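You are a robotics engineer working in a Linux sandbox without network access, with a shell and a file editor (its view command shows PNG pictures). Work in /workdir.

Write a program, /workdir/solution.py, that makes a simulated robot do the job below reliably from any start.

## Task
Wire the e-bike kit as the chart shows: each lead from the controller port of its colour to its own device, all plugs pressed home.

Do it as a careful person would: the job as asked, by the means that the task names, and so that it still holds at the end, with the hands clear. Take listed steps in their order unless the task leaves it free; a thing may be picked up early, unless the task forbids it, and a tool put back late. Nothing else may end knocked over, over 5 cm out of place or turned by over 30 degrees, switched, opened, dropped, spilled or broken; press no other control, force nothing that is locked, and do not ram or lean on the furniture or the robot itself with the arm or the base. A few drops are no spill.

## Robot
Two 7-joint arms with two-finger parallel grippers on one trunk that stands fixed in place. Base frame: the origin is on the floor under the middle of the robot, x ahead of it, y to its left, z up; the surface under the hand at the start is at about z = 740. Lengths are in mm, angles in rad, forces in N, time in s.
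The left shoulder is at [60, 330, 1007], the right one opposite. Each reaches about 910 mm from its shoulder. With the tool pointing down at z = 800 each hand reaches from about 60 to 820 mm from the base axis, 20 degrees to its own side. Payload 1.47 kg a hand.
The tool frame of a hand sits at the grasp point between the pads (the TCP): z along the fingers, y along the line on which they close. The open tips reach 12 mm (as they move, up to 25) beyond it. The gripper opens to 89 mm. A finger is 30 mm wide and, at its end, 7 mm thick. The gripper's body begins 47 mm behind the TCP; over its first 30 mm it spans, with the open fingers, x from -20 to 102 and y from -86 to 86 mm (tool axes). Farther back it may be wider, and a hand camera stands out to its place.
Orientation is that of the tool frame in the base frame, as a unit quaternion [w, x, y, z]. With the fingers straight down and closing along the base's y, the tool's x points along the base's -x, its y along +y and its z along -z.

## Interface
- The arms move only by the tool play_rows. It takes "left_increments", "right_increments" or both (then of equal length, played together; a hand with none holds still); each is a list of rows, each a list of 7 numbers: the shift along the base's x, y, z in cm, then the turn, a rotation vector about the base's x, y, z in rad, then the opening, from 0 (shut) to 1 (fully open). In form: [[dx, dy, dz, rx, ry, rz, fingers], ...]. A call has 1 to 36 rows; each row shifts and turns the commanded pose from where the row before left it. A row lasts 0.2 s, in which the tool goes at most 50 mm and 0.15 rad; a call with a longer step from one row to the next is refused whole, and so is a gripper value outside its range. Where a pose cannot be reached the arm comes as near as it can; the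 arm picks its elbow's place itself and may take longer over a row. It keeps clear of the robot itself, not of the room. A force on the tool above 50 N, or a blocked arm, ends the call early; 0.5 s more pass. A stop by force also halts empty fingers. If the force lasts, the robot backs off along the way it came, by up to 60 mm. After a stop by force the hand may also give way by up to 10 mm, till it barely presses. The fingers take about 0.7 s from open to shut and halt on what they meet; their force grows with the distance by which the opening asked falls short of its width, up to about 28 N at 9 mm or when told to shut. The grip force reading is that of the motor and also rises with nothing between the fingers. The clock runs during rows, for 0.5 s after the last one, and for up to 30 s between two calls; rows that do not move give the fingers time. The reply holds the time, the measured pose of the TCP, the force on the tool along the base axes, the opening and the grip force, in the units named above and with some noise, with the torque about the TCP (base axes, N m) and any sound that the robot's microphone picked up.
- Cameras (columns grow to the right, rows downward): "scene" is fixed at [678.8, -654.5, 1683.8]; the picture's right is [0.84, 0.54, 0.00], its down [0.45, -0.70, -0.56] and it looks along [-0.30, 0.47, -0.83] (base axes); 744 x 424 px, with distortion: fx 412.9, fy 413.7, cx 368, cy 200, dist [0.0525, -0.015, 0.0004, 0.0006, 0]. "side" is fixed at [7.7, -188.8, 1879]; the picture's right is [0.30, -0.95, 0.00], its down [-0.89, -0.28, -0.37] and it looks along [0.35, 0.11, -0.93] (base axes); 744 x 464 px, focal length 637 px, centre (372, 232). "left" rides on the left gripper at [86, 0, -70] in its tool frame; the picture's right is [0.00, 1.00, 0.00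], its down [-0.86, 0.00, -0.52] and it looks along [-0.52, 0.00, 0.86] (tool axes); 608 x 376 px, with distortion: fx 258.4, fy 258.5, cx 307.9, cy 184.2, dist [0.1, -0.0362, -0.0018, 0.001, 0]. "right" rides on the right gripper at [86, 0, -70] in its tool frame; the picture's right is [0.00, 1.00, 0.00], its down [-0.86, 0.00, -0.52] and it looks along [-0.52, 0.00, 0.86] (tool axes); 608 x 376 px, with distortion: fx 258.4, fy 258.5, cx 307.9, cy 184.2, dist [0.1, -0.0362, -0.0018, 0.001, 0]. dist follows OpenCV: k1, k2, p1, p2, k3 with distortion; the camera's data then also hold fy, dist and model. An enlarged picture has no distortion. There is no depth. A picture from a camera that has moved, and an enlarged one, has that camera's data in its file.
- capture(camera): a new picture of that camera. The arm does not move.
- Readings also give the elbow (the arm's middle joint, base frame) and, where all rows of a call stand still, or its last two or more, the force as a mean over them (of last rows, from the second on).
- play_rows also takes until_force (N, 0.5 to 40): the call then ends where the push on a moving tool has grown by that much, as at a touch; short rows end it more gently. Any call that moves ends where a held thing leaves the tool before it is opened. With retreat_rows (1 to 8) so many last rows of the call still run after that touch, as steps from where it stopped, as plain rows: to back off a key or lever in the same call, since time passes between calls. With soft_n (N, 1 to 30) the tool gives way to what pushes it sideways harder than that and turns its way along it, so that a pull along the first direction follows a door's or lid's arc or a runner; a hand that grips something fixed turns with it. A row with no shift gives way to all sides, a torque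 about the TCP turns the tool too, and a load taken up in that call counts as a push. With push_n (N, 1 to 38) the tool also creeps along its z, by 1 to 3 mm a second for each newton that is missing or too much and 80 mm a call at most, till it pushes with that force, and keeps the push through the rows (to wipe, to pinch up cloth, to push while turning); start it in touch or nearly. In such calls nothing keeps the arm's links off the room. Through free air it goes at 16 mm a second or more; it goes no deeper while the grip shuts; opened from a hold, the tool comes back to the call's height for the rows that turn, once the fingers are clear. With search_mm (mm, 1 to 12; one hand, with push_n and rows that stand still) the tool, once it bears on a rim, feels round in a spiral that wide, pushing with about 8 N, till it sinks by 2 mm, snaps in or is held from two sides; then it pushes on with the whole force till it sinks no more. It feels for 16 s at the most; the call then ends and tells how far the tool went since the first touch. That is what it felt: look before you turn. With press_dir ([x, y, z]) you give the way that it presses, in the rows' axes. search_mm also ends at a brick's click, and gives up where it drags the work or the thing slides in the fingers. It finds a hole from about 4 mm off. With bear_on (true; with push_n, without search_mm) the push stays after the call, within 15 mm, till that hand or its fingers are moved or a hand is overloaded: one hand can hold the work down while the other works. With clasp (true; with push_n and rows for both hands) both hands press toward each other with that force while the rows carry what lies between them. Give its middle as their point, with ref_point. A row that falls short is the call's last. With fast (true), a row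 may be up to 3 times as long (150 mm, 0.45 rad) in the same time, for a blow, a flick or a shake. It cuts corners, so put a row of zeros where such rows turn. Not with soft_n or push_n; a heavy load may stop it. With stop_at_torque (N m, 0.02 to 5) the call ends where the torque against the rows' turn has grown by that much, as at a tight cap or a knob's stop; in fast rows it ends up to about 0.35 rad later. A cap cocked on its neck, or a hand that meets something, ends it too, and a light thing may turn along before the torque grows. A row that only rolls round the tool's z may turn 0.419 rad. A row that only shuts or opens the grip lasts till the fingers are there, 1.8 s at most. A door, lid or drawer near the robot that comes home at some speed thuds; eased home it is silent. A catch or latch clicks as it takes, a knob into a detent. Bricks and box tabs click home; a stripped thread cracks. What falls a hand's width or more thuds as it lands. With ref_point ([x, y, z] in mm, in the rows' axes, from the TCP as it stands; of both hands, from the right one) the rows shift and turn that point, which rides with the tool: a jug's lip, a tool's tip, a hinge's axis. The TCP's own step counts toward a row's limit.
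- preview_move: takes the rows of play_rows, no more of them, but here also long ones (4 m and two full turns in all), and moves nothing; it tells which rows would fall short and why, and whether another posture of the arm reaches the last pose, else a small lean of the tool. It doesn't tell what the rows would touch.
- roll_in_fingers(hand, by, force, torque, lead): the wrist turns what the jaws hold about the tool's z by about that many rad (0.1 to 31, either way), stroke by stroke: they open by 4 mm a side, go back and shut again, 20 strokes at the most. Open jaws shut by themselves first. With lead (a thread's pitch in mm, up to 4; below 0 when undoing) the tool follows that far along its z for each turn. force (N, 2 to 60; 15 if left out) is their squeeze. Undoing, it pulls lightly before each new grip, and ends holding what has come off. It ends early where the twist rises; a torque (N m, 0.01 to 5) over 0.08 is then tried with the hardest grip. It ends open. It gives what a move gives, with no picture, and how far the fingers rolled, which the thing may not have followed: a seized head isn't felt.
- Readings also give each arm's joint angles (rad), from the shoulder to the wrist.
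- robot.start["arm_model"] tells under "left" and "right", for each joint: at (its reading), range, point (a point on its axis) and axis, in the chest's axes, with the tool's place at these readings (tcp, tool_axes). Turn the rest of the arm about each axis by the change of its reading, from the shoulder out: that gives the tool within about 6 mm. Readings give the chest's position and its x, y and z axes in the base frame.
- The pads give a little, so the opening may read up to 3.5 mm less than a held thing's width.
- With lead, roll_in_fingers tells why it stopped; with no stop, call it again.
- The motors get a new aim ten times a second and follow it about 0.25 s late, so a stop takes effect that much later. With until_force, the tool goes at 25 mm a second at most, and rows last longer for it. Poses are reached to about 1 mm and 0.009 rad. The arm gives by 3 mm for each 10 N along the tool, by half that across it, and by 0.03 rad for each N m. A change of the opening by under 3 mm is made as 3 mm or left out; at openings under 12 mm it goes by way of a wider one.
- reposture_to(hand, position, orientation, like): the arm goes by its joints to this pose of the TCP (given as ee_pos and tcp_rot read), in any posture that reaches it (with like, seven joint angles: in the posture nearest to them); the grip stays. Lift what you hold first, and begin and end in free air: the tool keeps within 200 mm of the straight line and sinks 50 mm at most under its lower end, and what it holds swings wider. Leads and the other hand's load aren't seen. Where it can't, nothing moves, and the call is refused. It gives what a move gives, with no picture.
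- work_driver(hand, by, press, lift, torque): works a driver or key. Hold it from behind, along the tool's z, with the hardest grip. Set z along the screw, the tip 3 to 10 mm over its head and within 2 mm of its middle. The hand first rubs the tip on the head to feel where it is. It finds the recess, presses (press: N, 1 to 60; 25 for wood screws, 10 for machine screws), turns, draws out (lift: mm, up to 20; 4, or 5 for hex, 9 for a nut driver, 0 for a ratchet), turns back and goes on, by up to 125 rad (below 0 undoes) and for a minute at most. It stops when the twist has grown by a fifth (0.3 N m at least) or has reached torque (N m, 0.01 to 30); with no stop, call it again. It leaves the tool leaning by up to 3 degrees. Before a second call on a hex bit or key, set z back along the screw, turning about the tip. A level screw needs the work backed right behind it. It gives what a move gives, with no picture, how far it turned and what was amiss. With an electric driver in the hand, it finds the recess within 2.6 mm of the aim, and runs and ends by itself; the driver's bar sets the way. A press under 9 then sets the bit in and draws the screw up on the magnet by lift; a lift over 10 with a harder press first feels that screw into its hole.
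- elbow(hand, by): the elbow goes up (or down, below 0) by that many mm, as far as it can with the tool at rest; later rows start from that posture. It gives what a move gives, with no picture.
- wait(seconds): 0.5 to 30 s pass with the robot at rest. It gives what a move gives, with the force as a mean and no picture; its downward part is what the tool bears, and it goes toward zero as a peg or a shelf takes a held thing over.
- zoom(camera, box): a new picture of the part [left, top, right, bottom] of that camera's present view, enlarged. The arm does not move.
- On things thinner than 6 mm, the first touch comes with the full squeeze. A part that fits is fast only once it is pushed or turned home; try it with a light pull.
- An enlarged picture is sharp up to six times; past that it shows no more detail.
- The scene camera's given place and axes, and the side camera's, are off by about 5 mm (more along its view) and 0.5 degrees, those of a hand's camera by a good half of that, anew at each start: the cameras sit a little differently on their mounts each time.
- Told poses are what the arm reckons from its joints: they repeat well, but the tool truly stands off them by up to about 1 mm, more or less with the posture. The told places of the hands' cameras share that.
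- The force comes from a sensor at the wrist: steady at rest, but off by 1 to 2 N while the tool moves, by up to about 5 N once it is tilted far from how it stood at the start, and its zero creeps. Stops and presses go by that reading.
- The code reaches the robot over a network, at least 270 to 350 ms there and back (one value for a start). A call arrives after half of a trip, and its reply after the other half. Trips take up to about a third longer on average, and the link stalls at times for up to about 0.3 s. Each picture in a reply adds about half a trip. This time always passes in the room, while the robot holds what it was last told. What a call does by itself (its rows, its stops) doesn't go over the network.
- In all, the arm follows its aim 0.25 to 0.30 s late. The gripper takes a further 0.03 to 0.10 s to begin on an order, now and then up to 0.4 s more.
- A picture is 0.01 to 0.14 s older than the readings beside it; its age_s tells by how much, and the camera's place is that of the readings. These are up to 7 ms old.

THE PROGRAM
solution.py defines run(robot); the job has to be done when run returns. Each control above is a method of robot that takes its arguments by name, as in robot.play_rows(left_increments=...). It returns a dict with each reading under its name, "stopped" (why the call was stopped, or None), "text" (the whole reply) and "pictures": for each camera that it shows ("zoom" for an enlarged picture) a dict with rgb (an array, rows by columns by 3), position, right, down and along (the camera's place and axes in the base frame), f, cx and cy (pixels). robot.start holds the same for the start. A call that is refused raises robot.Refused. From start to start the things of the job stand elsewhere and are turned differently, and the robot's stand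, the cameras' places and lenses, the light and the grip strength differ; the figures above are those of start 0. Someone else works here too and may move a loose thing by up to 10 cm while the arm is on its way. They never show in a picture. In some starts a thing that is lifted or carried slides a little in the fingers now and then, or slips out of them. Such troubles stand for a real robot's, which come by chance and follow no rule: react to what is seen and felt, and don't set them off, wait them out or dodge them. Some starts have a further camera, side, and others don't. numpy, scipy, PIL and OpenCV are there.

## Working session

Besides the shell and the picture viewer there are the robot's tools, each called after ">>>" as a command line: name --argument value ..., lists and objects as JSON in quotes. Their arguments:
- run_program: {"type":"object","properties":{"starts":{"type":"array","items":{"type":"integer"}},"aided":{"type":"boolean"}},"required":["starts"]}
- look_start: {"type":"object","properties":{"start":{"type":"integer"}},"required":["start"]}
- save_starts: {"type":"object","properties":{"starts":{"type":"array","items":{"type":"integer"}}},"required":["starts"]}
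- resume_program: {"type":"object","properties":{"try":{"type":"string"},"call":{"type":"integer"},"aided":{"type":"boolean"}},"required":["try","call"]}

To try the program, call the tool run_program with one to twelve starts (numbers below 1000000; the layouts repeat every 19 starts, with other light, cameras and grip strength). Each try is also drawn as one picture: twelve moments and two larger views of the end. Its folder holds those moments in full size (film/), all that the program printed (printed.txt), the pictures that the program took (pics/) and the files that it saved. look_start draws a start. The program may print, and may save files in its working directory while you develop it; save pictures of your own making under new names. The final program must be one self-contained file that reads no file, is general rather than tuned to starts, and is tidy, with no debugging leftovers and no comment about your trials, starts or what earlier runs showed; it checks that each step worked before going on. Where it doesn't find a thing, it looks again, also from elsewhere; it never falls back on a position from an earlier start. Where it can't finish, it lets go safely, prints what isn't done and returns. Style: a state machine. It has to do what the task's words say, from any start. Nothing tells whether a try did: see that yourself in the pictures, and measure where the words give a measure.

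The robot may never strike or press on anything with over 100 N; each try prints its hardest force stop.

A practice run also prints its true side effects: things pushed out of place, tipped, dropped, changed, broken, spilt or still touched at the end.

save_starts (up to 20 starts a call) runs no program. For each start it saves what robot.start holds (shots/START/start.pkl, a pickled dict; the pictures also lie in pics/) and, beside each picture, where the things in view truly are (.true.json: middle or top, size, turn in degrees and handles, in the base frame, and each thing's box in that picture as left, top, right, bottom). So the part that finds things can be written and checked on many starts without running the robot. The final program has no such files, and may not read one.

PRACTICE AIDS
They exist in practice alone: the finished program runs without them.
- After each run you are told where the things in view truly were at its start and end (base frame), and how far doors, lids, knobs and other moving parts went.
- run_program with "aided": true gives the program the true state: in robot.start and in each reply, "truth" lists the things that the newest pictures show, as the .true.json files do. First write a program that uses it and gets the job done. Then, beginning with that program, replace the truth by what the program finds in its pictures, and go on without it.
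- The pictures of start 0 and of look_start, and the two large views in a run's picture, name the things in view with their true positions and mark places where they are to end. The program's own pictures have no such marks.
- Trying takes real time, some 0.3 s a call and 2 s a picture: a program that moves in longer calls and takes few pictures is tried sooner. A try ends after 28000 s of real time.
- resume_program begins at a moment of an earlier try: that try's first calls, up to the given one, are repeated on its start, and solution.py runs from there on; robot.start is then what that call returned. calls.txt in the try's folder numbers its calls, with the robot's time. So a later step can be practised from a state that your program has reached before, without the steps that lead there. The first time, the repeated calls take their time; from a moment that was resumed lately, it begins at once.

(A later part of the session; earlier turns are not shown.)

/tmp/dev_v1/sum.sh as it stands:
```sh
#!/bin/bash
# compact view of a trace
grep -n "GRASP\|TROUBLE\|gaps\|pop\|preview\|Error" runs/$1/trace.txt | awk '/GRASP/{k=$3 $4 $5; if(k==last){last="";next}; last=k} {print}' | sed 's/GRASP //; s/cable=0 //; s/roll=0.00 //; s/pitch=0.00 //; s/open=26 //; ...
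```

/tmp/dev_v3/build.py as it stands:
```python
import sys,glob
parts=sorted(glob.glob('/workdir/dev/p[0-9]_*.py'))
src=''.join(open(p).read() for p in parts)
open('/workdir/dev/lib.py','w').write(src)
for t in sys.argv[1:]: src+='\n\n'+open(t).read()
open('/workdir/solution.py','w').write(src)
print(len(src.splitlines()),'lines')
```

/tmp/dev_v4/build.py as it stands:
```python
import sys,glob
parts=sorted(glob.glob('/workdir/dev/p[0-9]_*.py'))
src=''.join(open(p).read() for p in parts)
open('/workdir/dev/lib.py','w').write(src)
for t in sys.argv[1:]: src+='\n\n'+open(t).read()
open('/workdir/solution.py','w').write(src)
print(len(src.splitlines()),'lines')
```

```bash
cd /workdir; cat dev/p6_job.py; cat dev/t_trace.py
```

```text
# ---------------------------------------------------------------- the job
MOST_ROUNDS = 60
# The usual places of a camera for looking over the table, and further ones: along the board, height, tilt.
LOOKOUTS = [[(280.0, 385.0, 0.03), (-280.0, 385.0, 0.03)],
            [(0.0, 385.0, 0.03), (440.0, 300.0, 0.2), (-440.0, 300.0, 0.2)]]
ROOMY_Z = TABLE_Z + 300.0
CLOSE_LOOK_BOX = [158, 50, 458, 236]
# Where the plug is tried next, aside and above, when its pin has met the face beside the hole.
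PUSH_OFFSETS = [(0.0, 0.0), (0.0, 3.0), (0.0, -3.0), (3.0, 0.0), (-3.0, 0.0), (0.0, 6.0), (0.0, -6.0)]


class State(Enum):
    FIND_BOARD = auto()
    SURVEY = auto()
    LOOK = auto()
    CHOOSE = auto()
    AIM = auto()
    TAKE = auto()
    CARRY = auto()
    PUSH = auto()
    LAY_DOWN = auto()
    LET_GO = auto()
    INSPECT = auto()
    DRAW_OUT = auto()
    FINISH = auto()
    END = auto()


class Job:
    def __init__(self, robot):
        self.arms = Arms(robot)
        self.board = None
        self.planner = None
        self.grasp = None
        self.held = None  # the middle of the held plug in the tool frame
        self.rounds = 0
        self.fruitless_looks = 0

    def run(self):
        state = State.FIND_BOARD
        while state is not State.END:
            try:
                state = getattr(self, state.name.lower())()
            except self.arms.robot.Refused as refusal:
                print(f"Refused in {state.name}: {refusal}")
                state = State.END if state is State.FINISH else State.FINISH

    # ------------------------------------------------------------ getting about
    def park(self, hand):
        y = SIDE[hand] * 480.0
        if self.board:
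            y = np.clip(SIDE[hand] * 540.0, self.board.y - 600.0, self.board.y + 600.0)
        pose = Pose(np.array([330.0, y, TABLE_Z + 260.0]), 0.0)
        return self.arms.miss(hand, pose) < 12.0 or self.arms.travel(hand, pose, WIDE_OPEN)

    def go(self, hand, pose, opening=WIDE_OPEN):
        """Brings an empty hand to a pose over the table, with the other one out of its way."""
        self.park(HANDS[1 - HANDS.index(hand)])
        return self.arms.travel(hand, pose, opening)

    def view_from(self, pose, hand=None):
        """A picture from this pose, with the hand that takes it most easily; None if none gets there."""
        hands = [hand] if hand else sorted(HANDS, key=lambda h: np.linalg.norm(pose.place - self.arms.shoulder[h]))
        for hand in hands:
            if self.arms.strain(hand, pose) <= 1.0 and self.go(hand, pose):
                if pose.place[2] > ROOMY_Z:
                    self.arms.unwind(hand)
                return self.arms.look(hand)
        return None

    def facing(self, hand, target, out, up):
        """The pose whose camera looks at a place on the kit from the front, as squarely as the wrist allows."""
        middle = self.arms.bearing(hand, target)
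        yaw = middle + np.clip(wrap(np.pi - middle), -2.55, 2.55)
        return Pose(target + (out - CAMERA_PLACE[0]) * heading(yaw) + (up + CAMERA_PLACE[2]) * UP, yaw)

    def lookout(self, u, up, tilt=0.0):
        """The pose whose camera looks back over the table from above the ports' faces."""
        pose = Pose(self.board.point(u, 14.0, up), self.board.yaw, -tilt * heading(self.board.yaw + np.pi / 2))
        return pose.shifted(-pose.axes() @ CAMERA_PLACE)

    # ------------------------------------------------------------ the states
    def find_board(self):
        pictures = self.arms.robot.start["pictures"]
        for camera in sorted(pictures, key=lambda name: name not in HANDS):
            self.board = self.board or find_controller(View(pictures[camera]))
        for x, y in product((550.0, 700.0), (0.0, -300.0, 300.0)):
            if self.board is None:
                hand = "left" if y > 0.0 else "right"
                view = self.view_from(self.facing(hand, np.array([x, y, TABLE_Z]), 290.0, 360.0), hand)
                self.board = view and find_controller(view)
        return State.SURVEY if self.board else State.FINISH

    def survey(self):
        """Measures the ports with each hand's own camera, after finding how that camera sits on its mount."""
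        arms, views = self.arms, {}
        for hand in HANDS:
            fronts = [self.view_from(self.facing(hand, self.board.point(u, 0.0, PORT_HEIGHT), 150.0, 200.0), hand)
                      for u in (0.0, SIDE[hand] * 260.0)]
            pictures = [view.picture for view in fronts if view]
            for u in SIDE[hand] * np.array([250.0, 130.0, 370.0]):
                over_table = Pose(self.board.point(u, 150.0, SAFE_Z - TABLE_Z), self.board.yaw + SIDE[hand] * np.pi / 2)
                view = self.view_from(over_table, hand)
                mount = view and calibrate(pictures + [view.picture])
                if mount is not None:
                    arms.mount[hand] = mount
                    break
            views[hand] = [View(picture, arms.mount[hand]) for picture in pictures]
        self.board = fit_board(views["left"] + views["right"], self.board)
        if self.board is None:
            self.rounds += 1
            return State.FIND_BOARD if self.rounds < 3 else State.FINISH
        self.planner = Planner(arms, {hand: fit_board(views[hand], self.board) or self.board for hand in HANDS})
        return State.LOOK

    def look(self):
        """Finds the loose plugs; looks from more places when one is missing or nothing could be done last time."""
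        planner, maps = self.planner, []
        self.rounds += 1
        if self.rounds > MOST_ROUNDS:
            return State.FINISH
        if len(planner.seated) == len(PORTS) or "pop" in " ".join(self.arms.sounds):
            return State.INSPECT
        last_u = self.board.local(self.grasp.spot)[0] if self.grasp else 0.0
        for lookouts in LOOKOUTS:
            for u, *stance in sorted(lookouts, key=lambda lookout: abs(lookout[0] - last_u)):
                view = self.view_from(self.lookout(u, *stance))
                if view:
                    maps.append(TableMap(view, self.board, WIDE_OPEN, (u - 400.0, u + 400.0), (-80.0, TABLE_DEPTH)))
            if planner.take_stock(Overview(maps)) and not self.fruitless_looks:
                break
        return State.CHOOSE

    def choose(self):
        arms, planner = self.arms, self.planner
        for grasp in planner.next_grasps():
            if grasp.out_of:
                self.grasp, self.fruitless_looks = grasp, 0
                return State.DRAW_OUT
            pose = arms.fitted(grasp.hand, grasp.pose())
            if grasp.port:
                way = planner.carry_way(grasp, pose, (grasp.plug.place - pose.place) @ pose.axes())
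            else:
                way = planner.laying_poses(grasp)[:1]
            self.park(HANDS[1 - HANDS.index(grasp.hand)])
            if way and arms.reaches(grasp.hand, [pose.at_height(SAFE_Z), pose] + way):
                self.grasp, self.fruitless_looks = grasp, 0
                return State.AIM
        self.fruitless_looks += 1
        return State.LOOK if self.fruitless_looks < 3 else State.INSPECT

    def aim(self):
        """Looks closely from above the grasp and corrects it; the lead may have been moved meanwhile."""
        arms, grasp = self.arms, self.grasp
        if not self.go(grasp.hand, grasp.pose().at_height(SAFE_Z), grasp.opening):
            return self.failed()
        board = self.planner.boards[grasp.hand]
        u, d, _ = board.local(grasp.spot)
        close = TableMap(arms.look(grasp.hand, CLOSE_LOOK_BOX), board, grasp.opening, (u - 70.0, u + 70.0),
                         (d - 70.0, d + 70.0), 0.7, grasp.spot[2] - TABLE_Z)
        if grasp.on_cable:
            around = patch(grasp.spot, grasp.yaw, (-6.0, 6.1), (-14.0, 14.1))
            weight = close.own(grasp.plug.colour, around) ** 2
            if weight.sum() < 4.0:
                return self.failed()
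            across = heading(grasp.yaw + np.pi / 2)
            grasp = replace(grasp, spot=grasp.spot + across * (weight @ (around - grasp.spot) @ across) / weight.sum())
        else:
            seen = [p for p in close.plugs(grasp.plug.colour) if np.linalg.norm(p.place - grasp.plug.place) < 25.0]
            plug = max(seen, key=lambda p: p.likeness, default=None)
            if plug is None or plug.covered or abs(wrap(plug.yaw - grasp.plug.yaw)) > 0.8:
                return self.failed()
            grasp = grasp.for_plug(plug)
        if self.planner.clearance(grasp.pose(), grasp.opening) < 1.5:
            return self.failed()
        self.grasp = grasp
        return State.TAKE

    def take(self):
        """Feels for the table with the fingers about the lead, then shuts them."""
        arms, grasp, hand = self.arms, self.grasp, self.grasp.hand
        pose = arms.fitted(hand, grasp.pose())
        if not (arms.move(hand, pose.at_height(SAFE_Z)) and arms.move(hand, pose.shifted(18.0 * UP), until_force=6.0)):
            return self.failed()
        if arms.move(hand, pose.shifted(5.0 * UP), step=4.0, until_force=3.0):
            arms.move(hand, pose.shifted(-5.0 * UP), step=1.0, until_force=3.0)
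        arms.move(hand, arms.pose(hand).shifted(FLOAT * UP))
        raised = lowest_point(arms.pose(hand), grasp.opening) - FLOAT
        if raised > (2.0 if grasp.on_cable else 6.0 - 24.0 * abs(grasp.roll)):
            return self.failed()
        low, high = (1.5, 6.5) if grasp.on_cable else (12.0, 15.6)
        width = arms.grip(hand, 0.0)
        if not grasp.on_cable and high < width < 20.0 and raised < 2.0:
            arms.grip(hand, grasp.opening)
            arms.move(hand, arms.pose(hand).shifted(3.3 * UP))
            width = arms.grip(hand, 0.0)
        if not low < width < high:
            return self.failed()
        self.planner.caught.pop(grasp.plug.colour, None)
        pose = arms.pose(hand)
        self.held = (grasp.plug.place - pose.place) @ pose.axes() * [1.0, 0.0, 1.0]
        firm = self.held[2] < TIP_BEYOND_TCP - 1.0
        return State.CARRY if grasp.port and firm else State.LAY_DOWN

    def holding(self):
        return self.arms.width(self.grasp.hand) > (1.5 if self.grasp.on_cable else 11.0)

    def carry(self):
        arms, grasp = self.arms, self.grasp
        way = self.planner.carry_way(grasp, arms.pose(grasp.hand), self.held)
        arrived = arms.move(grasp.hand, *way, until_force=6.0)
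        if not self.holding():
            return self.failed()
        if not arrived:
            self.planner.caught[grasp.plug.colour] = grasp.spot
        return State.PUSH if arrived else State.LAY_DOWN

    def push(self):
        """Pushes the plug straight at its port, a little aside each time that it meets the face."""
        arms, planner, hand, port = self.arms, self.planner, self.grasp.hand, self.grasp.port
        for aside, above in PUSH_OFFSETS:
            before = planner.seat_pose(hand, port, self.held, LINE_UP, aside, above)
            if not arms.move(hand, before, step=5.0, until_force=8.0):
                break
            snapped, slid = self.press_home(hand)
            if snapped:
                planner.seated.add(port)
                return State.LET_GO
            arms.move(hand, before, step=5.0)
            if not self.holding():
                return self.failed()
            if slid:
                break
        planner.setbacks[self.grasp.plug.colour] += 2
        return State.LAY_DOWN

    def press_home(self, hand):
        """Presses the held plug in by small steps, giving way to what pushes it aside, as that would jam the pin.
        The push rises slowly in the hole and fast on the face.  Tells whether the plug snapped home, and
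        whether the hand went so far that the plug must otherwise have slid in the fingers."""
        arms, inward = self.arms, heading(self.planner.boards[hand].yaw)
        heard, unloaded, start = len(arms.sounds), arms.force(hand), arms.pose(hand).place
        aim, step, pushes, depths = start, 4.0 * inward, [0.0], [0.0]
        for _ in range(22):
            snapped = "snap" in " ".join(arms.sounds[heard:])
            went = arms.nudge(hand, step)
            place, force = arms.pose(hand).place, arms.force(hand) - unloaded
            aim, push = aim + step if went else place, -force @ inward
            pushes.append(max(push, pushes[-1]))
            depths.append((place - start) @ inward)
            entered = depths[-1] - np.interp(2.5, pushes, depths) > 2.2
            if snapped or not went or push > (28.0 if entered else 11.0) or depths[-1] > LINE_UP - PLUG_FACE + 8.0:
                break
            step = 2.0 * inward + 0.25 * (force + push * inward) + 0.5 * (push > 2.0) * UP
        arms.nudge(hand, place - aim + inward)
        return "snap" in " ".join(arms.sounds[heard:]), depths[-1] > LINE_UP - PLUG_FACE

    def lay_down(self):
        """Lays what the hand holds on a free part of the table, or nearer by if the lead is caught on the way."""
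        arms, grasp, hand = self.arms, self.grasp, self.grasp.hand
        self.planner.setbacks[grasp.plug.colour] += 1
        here = arms.pose(hand)
        lifted, clear = self.planner.lift_way(here, 40.0 if grasp.on_cable else CARRY_HEIGHT)
        if not grasp.on_cable:
            place = np.append((here.place + here.axes() @ self.held)[:2], TABLE_Z + PLUG_RADIUS)
            plug = replace(grasp.plug, place=place, yaw=here.yaw + grasp.plug.yaw - grasp.yaw)
            grasp = replace(grasp, yaw=here.yaw).for_plug(plug)
        for pose in self.planner.laying_poses(grasp):
            way = [lifted, clear, pose.at_height(lifted.place[2])]
            if arms.reaches(hand, way + [pose]):
                if not arms.move(hand, *way, until_force=5.0):
                    caught = arms.pose(hand)
                    share = min(1.0, 25.0 / max(np.linalg.norm(caught.place - clear.place), 1.0))
                    arms.move(hand, caught.towards(clear, share), until_force=5.0)
                break
        pose = arms.pose(hand)
        down = pose.shifted((FLOAT + 1.0 - lowest_point(pose, grasp.opening)) * UP)
        if self.planner.clearance(down, grasp.opening) > 1.5:
            arms.move(hand, down, step=4.0, until_force=4.0)
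        if grasp.plug.colour in self.planner.caught:
            self.planner.caught[grasp.plug.colour] = down.place
        return State.LET_GO

    def failed(self):
        self.planner.failures.append((2.0, self.grasp.spot))
        self.planner.setbacks[self.grasp.plug.colour] += 1
        return State.LET_GO

    def let_go(self):
        arms, hand = self.arms, self.grasp.hand
        arms.grip(hand, max(self.grasp.opening, 22.0))
        if arms.pose(hand).place[2] < SAFE_Z - 5.0:
            arms.move(hand, arms.pose(hand).at_height(SAFE_Z))
        return State.LOOK

    def inspect(self):
        """Looks at the seated plugs from close above; those that are out or stand off their ports are done anew."""
        planner, board, standing_off = self.planner, self.board, []
        self.arms.sounds.clear()
        for middle in (290.0, 0.0, -290.0):
            ports = [port for port in planner.seated if abs(PORTS[port] - middle) < 145.0]
            view = ports and self.view_from(self.lookout(middle, 235.0, 0.15))
            if not view:
                continue
            strip = TableMap(view, board, WIDE_OPEN, (middle - 170.0, middle + 170.0), (-5.0, 110.0), 0.7, PORT_HEIGHT)
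            plugs = [strip.fit_plug(LEAD_OF[port], board.seat(port), board.yaw) for port in ports]
            us, ds, _ = board.local([plug.place for plug in plugs])
            flush = np.clip(np.median(ds), PLUG_FACE - 3.0, PLUG_FACE - 0.5)
            for port, plug, u, d in zip(ports, plugs, us, ds):
                if plug.likeness < 0.45 or abs(u - PORTS[port]) > 6.0 or d > flush + PIN_LENGTH:
                    planner.seated.remove(port)
                    self.fruitless_looks = 0
                elif d > flush + 3.0 and planner.setbacks[plug.colour] < MOST_SETBACKS:
                    standing_off.append(port)
        if standing_off:
            self.grasp = planner.way_out_of(standing_off[0], again=True)
            return State.DRAW_OUT
        return State.FINISH if len(planner.seated) == len(PORTS) or self.fruitless_looks >= 3 else State.LOOK

    def draw_out(self):
        """Draws a plug out of its port: one that is not quite home, or one whose lead is stuck at its other end."""
        arms, planner, grasp, hand = self.arms, self.planner, self.grasp, self.grasp.hand
        planner.setbacks[grasp.plug.colour] += 3
        self.held = USUAL_HOLD
        pose = planner.seat_pose(hand, grasp.out_of, self.held, PLUG_FACE + 1.0)
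        if not (self.go(hand, pose.at_height(SAFE_Z), grasp.opening) and arms.move(hand, pose, until_force=6.0)):
            return State.LET_GO
        arms.grip(hand, 0.0)
        if not self.holding():
            return State.LET_GO
        planner.seated.remove(grasp.out_of)
        planner.caught.pop(grasp.plug.colour, None)
        planner.loose.setdefault(grasp.plug.colour, []).append(grasp.plug)
        arms.move(hand, planner.seat_pose(hand, grasp.out_of, self.held, LINE_UP), step=3.0)
        arms.sounds.clear()
        return State.PUSH if grasp.port else State.LAY_DOWN

    def finish(self):
        for hand in HANDS:
            self.park(hand)
        seated = self.planner.seated if self.planner else set()
        missing = [port for port in PORTS if port not in seated]
        print("Not plugged in: " + ", ".join(missing) if missing else "All seven leads are wired.")
        return State.END


def run(robot):
    Job(robot).run()
# ---- development tracing only
import pickle as _pk, traceback as _tb
CAP=2400
_LOG=open('trace.txt','w'); _SNAP=[]
def _log(*a): print(*a,file=_LOG,flush=True)
np.set_printoptions(precision=1,suppress=True,linewidth=200)
def _loc(j,p): return '(%.0f,%.0f,%.1f)'%tuple(j.board.local(p)) if j.board else str(p)
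class _Proxy:
    def __init__(s,r): s._r=r; s.start=r.start; s.Refused=r.Refused; s.n=0; s.job=None
    def __getattr__(s,k):
        f=getattr(s._r,k)
        def g(**kw):
            s.n+=1; r=f(**kw)
            if r.get('clock',0)>CAP: raise RuntimeError('sim time cap')
            if k=='play_rows':
                h='left' if 'left_increments' in kw else 'right'; rows=kw[h+'_increments']
                _log('     #%d t%.0f %s n%d uf=%s -> %s F%s w%.1f j7 %.2f %s %s'%(s.n,r['clock'],h[0],len(rows),kw.get('until_force'),_loc(s.job,np.array(r[h+'_ee_pos'])),r[h+'_contact_force'],r[h+'_grip_width'],r[h+'_joint angles'][6],'HEARD %s'%r['heard'] if r.get('heard') else '',('STOP '+r['stopped'][:70]) if r['stopped'] else '')+(' SHORT '+r['text'].split('as far as the arm can')[1][:90].split('\n')[0] if 'as far as the arm can' in r['text'] else ''))
            elif k=='preview_move':
                if 'every row' not in r['text']: _log('     #%d preview'%s.n,r['text'][:200].replace('\n',' '))
            elif k=='reposture_to': h=kw['hand']; _log('     #%d REPOSTURE t%.0f'%(s.n,r['clock']),h,r[h+'_joint angles'],r[h+'_elbow'],r['stopped'])
            else: _log('     #%d %s %s'%(s.n,k,kw.get('camera')),r[kw['camera']+'_joint angles'][:3] if 'camera' in kw and kw['camera']+'_joint angles' in r else '')
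            return r
        return g
def _wrap(name):
    f=getattr(Job,name)
    def g(j):
        n0=j.arms.robot.n; _FITS.clear(); _log('== %s #%d'%(name.upper(),n0)); r=f(j); P=j.planner
        if name=='survey' and P: _log('   boards',P.boards,j.arms.mount)
        if name=='look' and r is State.CHOOSE:
            _log('   loose',' '.join('%s%s/%.0f/%.2f%s'%(p.colour[0],_loc(j,p.place)[:-5]+')',np.degrees(p.yaw),p.likeness,'C'*bool(p.covered)) for ps in P.loose.values() for p in ps))
            _SNAP.append(dict(n=j.arms.robot.n,views=[(m.view.picture,np.concatenate([m.view.mount]),m.us[0],m.us[-1]) for m in P.overview.maps],seated=set(P.seated),loose=[(p.colour,p.place,p.yaw,p.likeness,p.covered) for ps in P.loose.values() for p in ps],failures=list(P.failures),setbacks=dict(P.setbacks),close=[]))
        if name in('choose','aim') and r in(State.AIM,State.TAKE):
            G=j.grasp; _log('   GRASP %s %s port=%s cable=%.0f spot=%s yaw=%.0f open=%.0f roll=%.2f pitch=%.2f lane=%.0f like=%.2f'%(G.hand,G.plug.colour,G.port,G.on_cable,_loc(j,G.spot),np.degrees(G.yaw),G.opening,G.roll,G.pitch,G.lane,G.plug.likeness))
            if name=='choose': _SNAP[-1]['spot']=G.spot
        if name=='take' and r is not State.LET_GO: _log('   held',j.held)
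        if name=='inspect': _log('   INSPECTED ->',r.name,len(P.seated),' '.join('%s:%.1f/%.2f'%(p.colour[0],j.board.local(p.place)[1]-14,p.likeness) for p in _FITS[-14:]))
        if name=='push': _log('   PUSHED',r.name,'calls',j.arms.robot.n-n0,'grip',j.arms.reply[j.grasp.hand+'_grasp_force'])
        if (name,r.name) in (('aim','LET_GO'),('take','LET_GO'),('carry','LET_GO'),('carry','LAY_DOWN'),('push','LAY_DOWN'),('inspect','DRAW_OUT'),('choose','DRAW_OUT'),('draw_out','LET_GO'),('choose','LOOK'),('choose','INSPECT')): _log('   TROUBLE',name,'->',r.name,' '.join('%s/%.0f/%.2f%s'%(_loc(j,p.place),np.degrees(p.yaw),p.likeness,'C'*bool(p.covered)) for p in _FITS[:4]) if name=='aim' else '')
        return r
    setattr(Job,name,g)
for _s in State:
    if _s is not State.END: _wrap(_s.name.lower())
_FITS=[]; _fp=TableMap.fit_plug
def _fit(s,*a):
    p=_fp(s,*a); _FITS.append(p); return p
TableMap.fit_plug=_fit
_lk=Arms.look
def _look(s,hand,box=None):
    v=_lk(s,hand,box)
    if box and _SNAP: _SNAP[-1]['close'].append((hand,{k:(cv2.imencode('.png',x)[1] if k=='rgb' else x) for k,x in v.picture.items()},v.mount))
    return v
Arms.look=_look
_vi=View.__init__
def _vinit(s,picture,mount=(0.,)*6): _vi(s,picture,mount); s.mount=np.array(mount)
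View.__init__=_vinit
def run(robot):
    p=_Proxy(robot); j=Job(p); p.job=j
    try: j.run()
    except Exception: _log(_tb.format_exc()); print(_tb.format_exc()[-600:])
    for s in _SNAP:
        s['views']=[({k:(cv2.imencode('.png',v)[1] if k=='rgb' else v) for k,v in p.items()},m,a,b) for p,m,a,b in s['views']]
    if j.planner: _pk.dump(dict(snaps=_SNAP,board=(j.board.x,j.board.y,j.board.yaw),boards={h:(b.x,b.y,b.yaw) for h,b in j.planner.boards.items()},mount=j.arms.mount),open('snap.pkl','wb'))
```

```bash
cd /workdir; python3 dev/build.py dev/t_trace.py; mkdir -p /tmp/dev_v6; cp dev/*.py /tmp/dev_v6/; cat dev/sum.sh; ls runs | tail -8
```

```text
1555 lines
#!/bin/bash
# compact view of a trace
grep -n "GRASP\|TROUBLE\|INSPECTED\|pop\|preview\|Error" runs/$1/trace.txt | awk '/GRASP/{k=$3 $4 $5; if(k==last){last="";next}; last=k} {print}' | sed 's/GRASP //; s/cable=0 //; s/roll=0.00 //; s/pitch=0.00 //; s/open=26 //; s/lane=85 //; s/,[72].0)/)/; s/  */ /g' | cut -c1-${2:-150}
023_start111
023_start112
023_start113
023_start98
023_start99
024_start110
025_start99
026_start98
```

>>> run_program --starts '[1900,1901,1902,1905,1906,1907,1908,1909,1910,1911,1912,1914]'

```text
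start 1900: the program ran to its end; ended at 1048 s after 509 calls; force stops 0; side effects: none; picture: runs/027_start1900/film.png
truly, at the start (base frame, mm): red lead middle [232.0, 217.0, 743.0]; red plug middle [225.0, 36.0, 747.0], turned 180.0 degrees; red plug middle [224.0, 399.0, 747.0], turned 0.0 degrees; green lead middle [392.0, -275.0, 743.0]; green plug middle [385.0, -93.0, 747.0], turned 0.0 degrees; green plug middle [385.0, -457.0, 747.0], turned 180.0 degrees; white lead middle [427.0, 135.0, 743.0]; white plug middle [425.0, -47.0, 747.0], turned -179.0 degrees; white plug middle [415.0, 316.0, 747.0], turned 2.0 degrees; purple lead middle [246.0, -230.0, 743.0]; purple plug middle [253.0, -411.0, 747.0], turned -176.0 degrees; orange lead middle [449.0, -374.0, 743.0]; orange plug middle [439.0, -192.0, 747.0], turned 1.0 degrees; orange plug middle [445.0, -556.0, 747.0], turned -179.0 degrees; yellow lead middle [343.0, 283.0, 743.0]; yellow plug middle [316.0, 103.0, 747.0], turned 173.0 degrees
truly, at the end (base frame, mm): red lead middle [409.0, 220.0, 770.0]; red plug middle [472.0, 78.0, 776.0], turned -90.0 degrees; red plug middle [472.0, 362.0, 777.0], turned -97.0 degrees; green lead middle [394.0, 131.0, 764.0]; green plug middle [472.0, 255.0, 776.0], turned -99.0 degrees; green plug middle [472.0, 6.0, 776.0], turned -90.0 degrees; white lead middle [373.0, 105.0, 757.0]; white plug middle [472.0, 42.0, 776.0], turned 88.0 degrees; white plug middle [472.0, 165.0, 776.0], turned 86.0 degrees; purple lead middle [374.0, -138.0, 760.0]; purple plug middle [472.0, -66.0, 776.0], turned -100.0 degrees; purple plug middle [472.0, -210.0, 776.0], turned -91.0 degrees; orange lead middle [398.0, -157.0, 760.0];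 orange plug middle [472.0, -30.0, 776.0], turned -89.0 degrees; orange plug middle [472.0, -285.0, 776.0], turned -90.0 degrees; yellow lead middle [397.0, -232.0, 765.0]
All seven leads are wired.

start 1901: the program ran to its end; ended at 942 s after 466 calls; force stops 0; side effects: none; picture: runs/027_start1901/film.png
truly, at the start (base frame, mm): red lead middle [299.0, 281.0, 743.0]; red plug middle [275.0, 100.0, 747.0], turned 174.0 degrees; red plug middle [308.0, 462.0, 747.0], turned -5.0 degrees; green lead middle [442.0, -186.0, 743.0]; green plug middle [428.0, -4.0, 747.0], turned 2.0 degrees; green plug middle [441.0, -367.0, 747.0], turned -178.0 degrees; white lead middle [446.0, 313.0, 744.0]; white plug middle [451.0, 132.0, 748.0], turned -126.0 degrees; white plug middle [426.0, 493.0, 747.0], turned 4.0 degrees; purple lead middle [297.0, -144.0, 745.0]; purple plug middle [293.0, 37.0, 747.0], turned -1.0 degrees; purple plug middle [287.0, -324.0, 747.0], turned 179.0 degrees; orange lead middle [483.0, -170.0, 743.0]; orange plug middle [468.0, 11.0, 747.0], turned 3.0 degrees; orange plug middle [483.0, -352.0, 747.0], turned -178.0 degrees; yellow lead middle [441.0, 163.0, 743.0]
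truly, at the end (base frame, mm): red lead middle [459.0, 269.0, 769.0]; red plug middle [522.0, 128.0, 776.0], turned 95.0 degrees; red plug middle [522.0, 412.0, 776.0], turned 68.0 degrees; green lead middle [444.0, 180.0, 766.0]; green plug middle [522.0, 305.0, 776.0], turned -83.0 degrees; green plug middle [522.0, 56.0, 776.0], turned -89.0 degrees; white lead middle [422.0, 153.0, 759.0]; white plug middle [521.0, 92.0, 776.0], turned -75.0 degrees; white plug middle [522.0, 215.0, 776.0], turned -87.0 degrees; purple lead middle [473.0, -127.0, 765.0]; purple plug middle [522.0, -16.0, 776.0], turned -90.0 degrees; purple plug middle [522.0, -160.0, 776.0], turned -90.0 degrees; orange lead middle [449.0, -108.0, 759.0]; orange plug middle [522.0, 20.0, 776.0], turned 96.0 degrees; orange plug middle [522.0, -235.0, 776.0], turned -92.0 degrees; yellow lead middle [449.0, -181.0, 760.0]
All seven leads are wired.

start 1902: the program ran to its end; ended at 1044 s after 510 calls; force stops 0; side effects: none; picture: runs/027_start1902/film.png
truly, at the start (base frame, mm): red lead middle [389.0, 330.0, 743.0]; red plug middle [414.0, 150.0, 747.0], turned -170.0 degrees; red plug middle [350.0, 508.0, 747.0], turned 10.0 degrees; green lead middle [501.0, -207.0, 743.0]; green plug middle [493.0, -26.0, 747.0], turned 1.0 degrees; green plug middle [495.0, -389.0, 747.0], turned 180.0 degrees; white lead middle [485.0, 286.0, 743.0]; white plug middle [502.0, 105.0, 747.0], turned -173.0 degrees; white plug middle [453.0, 466.0, 747.0], turned 8.0 degrees; purple lead middle [289.0, -221.0, 743.0]; purple plug middle [264.0, -41.0, 747.0], turned 6.0 degrees; purple plug middle [299.0, -402.0, 747.0], turned -175.0 degrees; orange lead middle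 [450.0, -296.0, 743.0]; orange plug middle [404.0, -120.0, 747.0], turned 13.0 degrees; orange plug middle [481.0, -475.0, 747.0], turned -168.0 degrees; yellow lead middle [342.0, 188.0, 743.0]
truly, at the end (base frame, mm): red lead middle [459.0, 220.0, 768.0]; red plug middle [522.0, 78.0, 776.0], turned -90.0 degrees; red plug middle [522.0, 362.0, 775.0], turned -79.0 degrees; green lead middle [444.0, 131.0, 765.0]; green plug middle [522.0, 255.0, 776.0], turned 86.0 degrees; green plug middle [522.0, 6.0, 776.0], turned -91.0 degrees; white lead middle [422.0, 103.0, 759.0]; white plug middle [522.0, 42.0, 776.0], turned 91.0 degrees; white plug middle [522.0, 165.0, 776.0], turned -91.0 degrees; purple lead middle [424.0, -138.0, 759.0]; purple plug middle [522.0, -66.0, 776.0], turned 90.0 degrees; purple plug middle [522.0, -210.0, 776.0], turned -92.0 degrees; orange lead middle [449.0, -158.0, 759.0]; orange plug middle [522.0, -30.0, 776.0], turned 94.0 degrees; orange plug middle [522.0, -285.0, 776.0], turned -93.0 degrees; yellow lead middle [446.0, -232.0, 768.0]
All seven leads are wired.

start 1905: the program ran to its end; ended at 971 s after 473 calls; force stops 0; side effects: none; picture: runs/027_start1905/film.png
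truly, at the start (base frame, mm): red lead middle [400.0, -78.0, 743.0]; red plug middle [361.0, -255.0, 747.0], turned 170.0 degrees; red plug middle [424.0, 103.0, 747.0], turned -10.0 degrees; green lead middle [599.0, -655.0, 744.0]; green plug middle [614.0, -474.0, 747.0], turned -1.0 degrees; green plug middle [603.0, -837.0, 747.0], turned 178.0 degrees; white lead middle [565.0, -179.0, 743.0]; white plug middle [509.0, -352.0, 747.0], turned -107.0 degrees; white plug middle [607.0, -2.0, 747.0], turned -15.0 degrees; purple lead middle [460.0, -726.0, 743.0]; purple plug middle [413.0, -550.0, 747.0], turned 13.0 degrees; purple plug middle [493.0, -905.0, 747.0], turned -168.0 degrees; orange lead middle [594.0, -554.0, 743.0]; orange plug middle [560.0, -375.0, 747.0], turned 9.0 degrees; orange plug middle [614.0, -735.0, 747.0], turned -172.0 degrees; yellow lead middle [501.0, -254.0, 743.0]
truly, at the end (base frame, mm): red lead middle [558.0, -131.0, 770.0]; red plug middle [622.0, -272.0, 776.0], turned -91.0 degrees; red plug middle [622.0, 12.0, 776.0], turned -91.0 degrees; green lead middle [542.0, -220.0, 767.0]; green plug middle [622.0, -95.0, 776.0], turned -90.0 degrees; green plug middle [622.0, -344.0, 776.0], turned -90.0 degrees; white lead middle [523.0, -246.0, 759.0]; white plug middle [622.0, -308.0, 776.0], turned -85.0 degrees; white plug middle [622.0, -185.0, 776.0], turned -85.0 degrees; purple lead middle [524.0, -488.0, 759.0]; purple plug middle [622.0, -416.0, 776.0], turned 93.0 degrees; purple plug middle [622.0, -560.0, 776.0], turned -91.0 degrees; orange lead middle [549.0, -508.0, 759.0]; orange plug middle [622.0, -380.0, 776.0], turned 122.0 degrees; orange plug middle [622.0, -635.0, 776.0], turned -91.0 degrees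; yellow lead middle [547.0, -582.0, 768.0]
All seven leads are wired.

start 1906: the program ran to its end; ended at 1611 s after 771 calls; force stops 0; side effects: none; picture: runs/027_start1906/film.png
truly, at the start (base frame, mm): red lead middle [346.0, 150.0, 743.0]; red plug middle [357.0, -31.0, 747.0], turned -175.0 degrees; red plug middle [321.0, 331.0, 747.0], turned 6.0 degrees; green lead middle [487.0, -296.0, 743.0]; green plug middle [442.0, -119.0, 747.0], turned 12.0 degrees; green plug middle [517.0, -475.0, 747.0], turned -168.0 degrees; white lead middle [483.0, 206.0, 744.0]; white plug middle [493.0, 24.0, 747.0], turned -175.0 degrees; white plug middle [459.0, 386.0, 747.0], turned -4.0 degrees; purple lead middle [292.0, -289.0, 743.0]; purple plug middle [293.0, -107.0, 747.0], turned -2.0 degrees; purple plug middle [276.0, -470.0, 747.0], turned 177.0 degrees; orange lead middle [409.0, -303.0, 743.0]; orange plug middle [406.0, -121.0, 747.0], turned -1.0 degrees; orange plug middle [410.0, -486.0, 747.0], turned -174.0 degrees; yellow lead middle [449.0, 275.0, 743.0]
truly, at the end (base frame, mm): red lead middle [459.0, 219.0, 769.0]; red plug middle [522.0, 78.0, 776.0], turned -85.0 degrees; red plug middle [522.0, 362.0, 776.0], turned -90.0 degrees; green lead middle [443.0, 134.0, 776.0]; green plug middle [520.0, 7.0, 776.0], turned -93.0 degrees; green plug middle [522.0, 255.0, 776.0], turned -90.0 degrees; white lead middle [424.0, 105.0, 758.0]; white plug middle [522.0, 42.0, 776.0], turned -90.0 degrees; white plug middle [522.0, 165.0, 776.0], turned 88.0 degrees; purple lead middle [424.0, -137.0, 761.0]; purple plug middle [522.0, -66.0, 776.0], turned 83.0 degrees; purple plug middle [522.0, -210.0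, 776.0], turned -85.0 degrees; orange lead middle [448.0, -158.0, 762.0]; orange plug middle [522.0, -30.0, 776.0], turned -98.0 degrees; orange plug middle [522.0, -285.0, 776.0], turned -90.0 degrees; yellow lead middle [450.0, -231.0, 766.0]
All seven leads are wired.

start 1907: the program ran to its end; ended at 957 s after 487 calls; force stops 0; side effects: none; picture: runs/027_start1907/film.png
truly, at the start (base frame, mm): red lead middle [414.0, 371.0, 744.0]; red plug middle [346.0, 200.0, 747.0], turned 165.0 degrees; red plug middle [465.0, 545.0, 747.0], turned -16.0 degrees; green lead middle [486.0, -222.0, 743.0]; green plug middle [484.0, -40.0, 747.0], turned -1.0 degrees; green plug middle [474.0, -403.0, 747.0], turned 178.0 degrees; white lead middle [442.0, 265.0, 743.0]; white plug middle [435.0, 83.0, 747.0], turned 180.0 degrees; white plug middle [435.0, 447.0, 747.0], turned -14.0 degrees; purple lead middle [374.0, -336.0, 743.0]; purple plug middle [318.0, -167.0, 751.0], turned 147.0 degrees; purple plug middle [408.0, -514.0, 747.0], turned -164.0 degrees; orange lead middle [415.0, -167.0, 743.0]; orange plug middle [434.0, 14.0, 747.0], turned -8.0 degrees; orange plug middle [383.0, -346.0, 747.0], turned 172.0 degrees; yellow lead middle [401.0, 224.0, 743.0]
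truly, at the end (base frame, mm): red lead middle [459.0, 269.0, 768.0]; red plug middle [522.0, 128.0, 776.0], turned -91.0 degrees; red plug middle [522.0, 412.0, 776.0], turned -92.0 degrees; green lead middle [444.0, 181.0, 766.0]; green plug middle [522.0, 305.0, 776.0], turned 89.0 degrees; green plug middle [522.0, 56.0, 776.0], turned -91.0 degrees; white lead middle [423.0, 154.0, 759.0]; white plug middle [522.0, 92.0, 776.0], turned 105.0 degrees; white plug middle [522.0, 215.0, 776.0], turned -93.0 degrees; purple lead middle [424.0, -88.0, 760.0]; purple plug middle [522.0, -16.0, 776.0], turned -91.0 degrees; purple plug middle [522.0, -160.0, 776.0], turned -88.0 degrees; orange lead middle [448.0, -108.0, 761.0]; orange plug middle [522.0, 20.0, 776.0], turned -90.0 degrees; orange plug middle [522.0, -235.0, 776.0], turned 97.0 degrees; yellow lead middle [452.0, -183.0, 771.0]
All seven leads are wired.

start 1908: the program ran to its end; ended at 1202 s after 555 calls; force stops 0; side effects: none; picture: runs/027_start1908/film.png
truly, at the start (base frame, mm): red lead middle [400.0, 256.0, 745.0]; red plug middle [348.0, 82.0, 747.0], turned 165.0 degrees; red plug middle [434.0, 434.0, 747.0], turned -13.0 degrees; green lead middle [474.0, -365.0, 743.0]; green plug middle [480.0, -183.0, 747.0], turned -4.0 degrees; green plug middle [454.0, -546.0, 747.0], turned 176.0 degrees; white lead middle [516.0, 248.0, 743.0]; white plug middle [519.0, 57.0, 747.0], turned 174.0 degrees; white plug middle [554.0, 419.0, 747.0], turned -6.0 degrees; purple lead middle [335.0, -394.0, 744.0]; purple plug middle [316.0, -216.0, 748.0], turned -24.0 degrees; purple plug middle [328.0, -574.0, 747.0], turned 180.0 degrees; orange lead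 middle [345.0, -330.0, 743.0]; orange plug middle [275.0, -167.0, 747.0], turned 28.0 degrees; orange plug middle [398.0, -503.0, 747.0], turned -159.0 degrees; yellow lead middle [391.0, 205.0, 744.0]
truly, at the end (base frame, mm): red lead middle [459.0, 170.0, 770.0]; red plug middle [522.0, 28.0, 776.0], turned -90.0 degrees; red plug middle [522.0, 312.0, 776.0], turned -93.0 degrees; green lead middle [444.0, 80.0, 765.0]; green plug middle [522.0, 205.0, 776.0], turned 93.0 degrees; green plug middle [522.0, -44.0, 776.0], turned -84.0 degrees; white lead middle [431.0, 72.0, 758.0]; white plug middle [522.0, -8.0, 776.0], turned 92.0 degrees; white plug middle [522.0, 115.0, 776.0], turned -95.0 degrees; purple lead middle [424.0, -188.0, 759.0]; purple plug middle [521.0, -116.0, 776.0], turned -107.0 degrees; purple plug middle [522.0, -260.0, 776.0], turned -87.0 degrees; orange lead middle [445.0, -208.0, 768.0]; orange plug middle [522.0, -80.0, 776.0], turned -94.0 degrees; orange plug middle [522.0, -335.0, 776.0], turned -85.0 degrees; yellow lead middle [449.0, -281.0, 771.0]
All seven leads are wired.

start 1909: the program ran to its end; ended at 1087 s after 529 calls; force stops 0; side effects: none; picture: runs/027_start1909/film.png
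truly, at the start (base frame, mm): red lead middle [329.0, 382.0, 743.0]; red plug middle [289.0, 205.0, 747.0], turned 169.0 degrees; red plug middle [355.0, 562.0, 747.0], turned -10.0 degrees; green lead middle [401.0, -209.0, 743.0]; green plug middle [387.0, -27.0, 747.0], turned 3.0 degrees; green plug middle [401.0, -390.0, 747.0], turned -178.0 degrees; white lead middle [414.0, 217.0, 743.0]; white plug middle [395.0, 36.0, 747.0], turned 176.0 degrees; white plug middle [419.0, 399.0, 747.0], turned -3.0 degrees; purple lead middle [258.0, -103.0, 743.0]; purple plug middle [242.0, 78.0, 747.0], turned 3.0 degrees; purple plug middle [258.0, -285.0, 747.0], turned -178.0 degrees; orange lead middle [354.0, -209.0, 743.0]; orange plug middle [349.0, -28.0, 747.0], turned 0.0 degrees; orange plug middle [345.0, -391.0, 747.0], turned 179.0 degrees; yellow lead middle [377.0, 300.0, 743.0]
truly, at the end (base frame, mm): red lead middle [409.0, 319.0, 769.0]; red plug middle [472.0, 178.0, 776.0], turned 97.0 degrees; red plug middle [472.0, 462.0, 776.0], turned -93.0 degrees; green lead middle [394.0, 231.0, 766.0]; green plug middle [472.0, 355.0, 776.0], turned -102.0 degrees; green plug middle [472.0, 106.0, 776.0], turned -90.0 degrees; white lead middle [372.0, 203.0, 758.0]; white plug middle [472.0, 142.0, 776.0], turned -91.0 degrees; white plug middle [472.0, 265.0, 776.0], turned -43.0 degrees; purple lead middle [374.0, -38.0, 760.0]; purple plug middle [472.0, 34.0, 776.0], turned 131.0 degrees; purple plug middle [472.0, -110.0, 776.0], turned -77.0 degrees; orange lead middle [398.0, -58.0, 760.0]; orange plug middle [472.0, 70.0, 776.0], turned -95.0 degrees; orange plug middle [472.0, -185.0, 776.0], turned -89.0 degrees; yellow lead middle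 [399.0, -131.0, 762.0]
All seven leads are wired.

start 1910: the program ran to its end; ended at 1039 s after 506 calls; force stops 0; side effects: none; picture: runs/027_start1910/film.png
truly, at the start (base frame, mm): red lead middle [302.0, 233.0, 743.0]; red plug middle [287.0, 52.0, 747.0], turned 177.0 degrees; red plug middle [303.0, 415.0, 747.0], turned -2.0 degrees; green lead middle [480.0, -216.0, 743.0]; green plug middle [462.0, -34.0, 747.0], turned 4.0 degrees; green plug middle [483.0, -397.0, 747.0], turned -177.0 degrees; white lead middle [393.0, 237.0, 743.0]; white plug middle [327.0, 68.0, 747.0], turned 161.0 degrees; white plug middle [446.0, 412.0, 747.0], turned -19.0 degrees; purple lead middle [321.0, -296.0, 743.0]; purple plug middle [299.0, -116.0, 747.0], turned 5.0 degrees; purple plug middle [328.0, -478.0, 747.0], turned -176.0 degrees; orange lead middle [389.0, -187.0, 743.0]; orange plug middle [385.0, -5.0, 747.0], turned 0.0 degrees; orange plug middle [380.0, -368.0, 747.0], turned 179.0 degrees; yellow lead middle [469.0, 371.0, 743.0]
truly, at the end (base frame, mm): red lead middle [459.0, 269.0, 770.0]; red plug middle [522.0, 128.0, 776.0], turned 75.0 degrees; red plug middle [522.0, 412.0, 776.0], turned -113.0 degrees; green lead middle [444.0, 181.0, 767.0]; green plug middle [522.0, 305.0, 776.0], turned -89.0 degrees; green plug middle [522.0, 56.0, 776.0], turned -90.0 degrees; white lead middle [423.0, 146.0, 758.0]; white plug middle [522.0, 92.0, 776.0], turned 94.0 degrees; white plug middle [522.0, 215.0, 776.0], turned -90.0 degrees; purple lead middle [424.0, -88.0, 759.0]; purple plug middle [522.0, -16.0, 776.0], turned -89.0 degrees; purple plug middle [522.0, -160.0, 776.0], turned -94.0 degrees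; orange lead middle [448.0, -107.0, 760.0]; orange plug middle [522.0, 20.0, 776.0], turned -86.0 degrees; orange plug middle [522.0, -235.0, 776.0], turned -92.0 degrees; yellow lead middle [448.0, -180.0, 763.0]
All seven leads are wired.

start 1911: the program ran to its end; ended at 1121 s after 545 calls; force stops 0; side effects: none; picture: runs/027_start1911/film.png
truly, at the start (base frame, mm): red lead middle [482.0, 252.0, 743.0]; red plug middle [441.0, 75.0, 747.0], turned 169.0 degrees; red plug middle [509.0, 432.0, 747.0], turned -10.0 degrees; green lead middle [610.0, -280.0, 747.0]; green plug middle [586.0, -93.0, 747.0], turned 0.0 degrees; green plug middle [583.0, -457.0, 747.0], turned 179.0 degrees; white lead middle [568.0, 163.0, 743.0]; white plug middle [593.0, -17.0, 747.0], turned -170.0 degrees; white plug middle [528.0, 340.0, 747.0], turned 11.0 degrees; purple lead middle [366.0, -322.0, 743.0]; purple plug middle [364.0, -140.0, 747.0], turned -1.0 degrees; purple plug middle [354.0, -503.0, 747.0], turned 178.0 degrees; orange lead middle [525.0, -393.0, 743.0]; orange plug middle [506.0, -212.0, 747.0], turned 4.0 degrees; orange plug middle [529.0, -575.0, 747.0], turned -177.0 degrees; yellow lead middle [498.0, 57.0, 743.0]
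truly, at the end (base frame, mm): red lead middle [560.0, 170.0, 765.0]; red plug middle [622.0, 28.0, 776.0], turned -83.0 degrees; red plug middle [622.0, 312.0, 776.0], turned -92.0 degrees; green lead middle [542.0, 86.0, 764.0]; green plug middle [622.0, 205.0, 776.0], turned 91.0 degrees; green plug middle [622.0, -44.0, 776.0], turned 90.0 degrees; white lead middle [523.0, 52.0, 756.0]; white plug middle [622.0, -8.0, 776.0], turned 91.0 degrees; white plug middle [622.0, 115.0, 776.0], turned -88.0 degrees; purple lead middle [525.0, -188.0, 759.0]; purple plug middle [622.0, -116.0, 776.0], turned 84.0 degrees; purple plug middle [622.0, -260.0, 776.0], turned -88.0 degrees; orange lead middle [548.0, -208.0, 761.0]; orange plug middle [622.0, -80.0, 776.0], turned 112.0 degrees; orange plug middle [622.0, -335.0, 776.0], turned -92.0 degrees; yellow lead middle [547.0, -281.0, 766.0]
All seven leads are wired.

start 1912: the program ran to its end; ended at 1237 s after 579 calls; force stops 0; side effects: none; picture: runs/027_start1912/film.png
truly, at the start (base frame, mm): red lead middle [428.0, 259.0, 743.0]; red plug middle [394.0, 80.0, 747.0], turned 176.0 degrees; red plug middle [460.0, 439.0, 747.0], turned -11.0 degrees; green lead middle [563.0, -299.0, 745.0]; green plug middle [557.0, -120.0, 747.0], turned -173.0 degrees; green plug middle [547.0, -479.0, 747.0], turned -8.0 degrees; white lead middle [558.0, 209.0, 743.0]; white plug middle [570.0, 27.0, 747.0], turned -174.0 degrees; white plug middle [533.0, 389.0, 747.0], turned 6.0 degrees; purple lead middle [469.0, -230.0, 743.0]; purple plug middle [512.0, -54.0, 747.0], turned -16.0 degrees; purple plug middle [412.0, -403.0, 747.0], turned 164.0 degrees; orange lead middle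 [547.0, -402.0, 744.0]; orange plug middle [510.0, -226.0, 747.0], turned 13.0 degrees; orange plug middle [575.0, -582.0, 747.0], turned -164.0 degrees; yellow lead middle [443.0, 143.0, 743.0]
truly, at the end (base frame, mm): red lead middle [559.0, 170.0, 769.0]; red plug middle [622.0, 28.0, 776.0], turned -95.0 degrees; red plug middle [622.0, 312.0, 776.0], turned -102.0 degrees; green lead middle [543.0, 75.0, 766.0]; green plug middle [622.0, 205.0, 776.0], turned 90.0 degrees; green plug middle [622.0, -44.0, 776.0], turned -91.0 degrees; white lead middle [522.0, 54.0, 759.0]; white plug middle [622.0, -8.0, 776.0], turned 87.0 degrees; white plug middle [622.0, 115.0, 776.0], turned -78.0 degrees; purple lead middle [524.0, -188.0, 762.0]; purple plug middle [622.0, -116.0, 776.0], turned -94.0 degrees; purple plug middle [622.0, -260.0, 776.0], turned -90.0 degrees; orange lead middle [548.0, -207.0, 762.0]; orange plug middle [622.0, -80.0, 776.0], turned -90.0 degrees; orange plug middle [621.0, -335.0, 776.0], turned 88.0 degrees; yellow lead middle [548.0, -281.0, 765.0]
All seven leads are wired.

start 1914: the program ran to its end; ended at 1331 s after 651 calls; force stops 0; side effects: none; picture: runs/027_start1914/film.png
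truly, at the start (base frame, mm): red lead middle [288.0, 194.0, 743.0]; red plug middle [300.0, 13.0, 747.0], turned -174.0 degrees; red plug middle [262.0, 374.0, 747.0], turned 6.0 degrees; green lead middle [480.0, -277.0, 745.0]; green plug middle [509.0, -97.0, 747.0], turned -17.0 degrees; green plug middle [448.0, -455.0, 747.0], turned 174.0 degrees; white lead middle [449.0, 197.0, 743.0]; white plug middle [404.0, 21.0, 747.0], turned 167.0 degrees; white plug middle [481.0, 377.0, 747.0], turned -12.0 degrees; purple lead middle [309.0, -319.0, 743.0]; purple plug middle [293.0, -138.0, 747.0], turned 3.0 degrees; purple plug middle [311.0, -501.0, 747.0], turned -178.0 degrees; orange lead middle [498.0, -214.0, 743.0]; orange plug middle [476.0, -34.0, 747.0], turned 5.0 degrees; orange plug middle [504.0, -395.0, 747.0], turned -177.0 degrees; yellow lead middle [467.0, 92.0, 743.0]
truly, at the end (base frame, mm): red lead middle [459.0, 220.0, 768.0]; red plug middle [522.0, 78.0, 776.0], turned -84.0 degrees; red plug middle [522.0, 362.0, 776.0], turned 91.0 degrees; green lead middle [446.0, 129.0, 767.0]; green plug middle [522.0, 255.0, 776.0], turned 90.0 degrees; green plug middle [522.0, 6.0, 776.0], turned 89.0 degrees; white lead middle [423.0, 104.0, 757.0]; white plug middle [522.0, 42.0, 776.0], turned 117.0 degrees; white plug middle [522.0, 165.0, 776.0], turned -84.0 degrees; purple lead middle [424.0, -138.0, 760.0]; purple plug middle [522.0, -66.0, 776.0], turned 85.0 degrees; purple plug middle [522.0, -210.0, 776.0], turned -83.0 degrees; orange lead middle [449.0, -157.0, 759.0]; orange plug middle [522.0, -30.0, 776.0], turned 89.0 degrees; orange plug middle [522.0, -285.0, 776.0], turned -90.0 degrees; yellow lead middle [449.0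, -230.0, 762.0]
All seven leads are wired.
```

```bash
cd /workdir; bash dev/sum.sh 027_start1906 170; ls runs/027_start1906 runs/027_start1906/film
```

```text
28: left white port=white spot=(62,41) yaw=-86 open=20 roll=0.15 lane=140 like=0.95
70: left yellow port=None spot=(137,133) yaw=-107 open=21 like=0.93
100: left yellow port=None spot=(132,140) yaw=-104 open=21 like=0.95
128: left white port=headlamp spot=(308,107) yaw=88 pitch=-0.08 like=0.88
143: TROUBLE carry -> LAY_DOWN 
159: TROUBLE choose -> DRAW_OUT 
165: #120 t285 l n6 uf=None -> (74,37,55.1) F[-0.3, -0.4, 0.2] w14.4 j7 0.57 HEARD pop 
181: left white port=white spot=(-20,95) yaw=-81 lane=140 like=0.91
223: left white port=headlamp spot=(329,130) yaw=59 pitch=-0.08 like=0.88
266: left green port=display spot=(-97,89) yaw=102 lane=100 like=0.97
309: right green port=None cable=100 spot=(80,120) yaw=51 open=20 like=0.98
345: TROUBLE choose -> DRAW_OUT 
351: #259 t593 l n6 uf=None -> (286,37,55.2) F[-0.4, -0.2, 0.5] w14.4 j7 0.27 HEARD pop 
374: right blue port=blue spot=(-114,187) yaw=110 lane=180 like=0.97
425: right blue port=pedal sensor spot=(-381,107) yaw=-58 open=21 like=0.98
476: right orange port=orange spot=(-100,126) yaw=88 lane=140 like=0.98
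529: right orange port=horn spot=(-290,159) yaw=-90 like=0.98
581: right yellow port=throttle spot=(22,148) yaw=-91 open=21 lane=140 like=0.97
633: right yellow port=yellow spot=(-60,165) yaw=110 like=0.97
686: left red port=red spot=(1,179) yaw=-83 lane=140 like=0.97
737: left red port=battery spot=(363,213) yaw=93 pitch=-0.16 like=0.97
786: right purple port=purple spot=(-85,239) yaw=88 lane=140 like=0.94
837: right purple port=tail lamp spot=(-290,243) yaw=-115 like=0.96
887: left green port=green spot=(494,102) yaw=26 lane=100 like=0.95
931: left green port=None cable=58 spot=(84,270) yaw=343 open=20 like=0.24
959: right green port=display spot=(256,227) yaw=-179 like=0.96
1006: INSPECTED -> FINISH 14 g:-1.5/0.99 w:-0.3/0.97 r:-1.3/0.97 w:-1.3/0.84 r:-0.9/0.97 g:0.7/0.98 p:-1.4/0.99 b:-0.9/0.99 y:-0.1/0.89 o:-0.4/0.96 p:-1.7/0.98 o:-1.2/0.8
runs/027_start1906:
calls.txt
film
film.png
pics
printed.txt
snap.pkl
solution.py
trace.txt

runs/027_start1906/film:
00_0s.png
01_49s.png
02_103s.png
03_157s.png
04_229s.png
05_365s.png
06_505s.png
07_794s.png
08_930s.png
09_1102s.png
10_1372s.png
11_1611s.png
```

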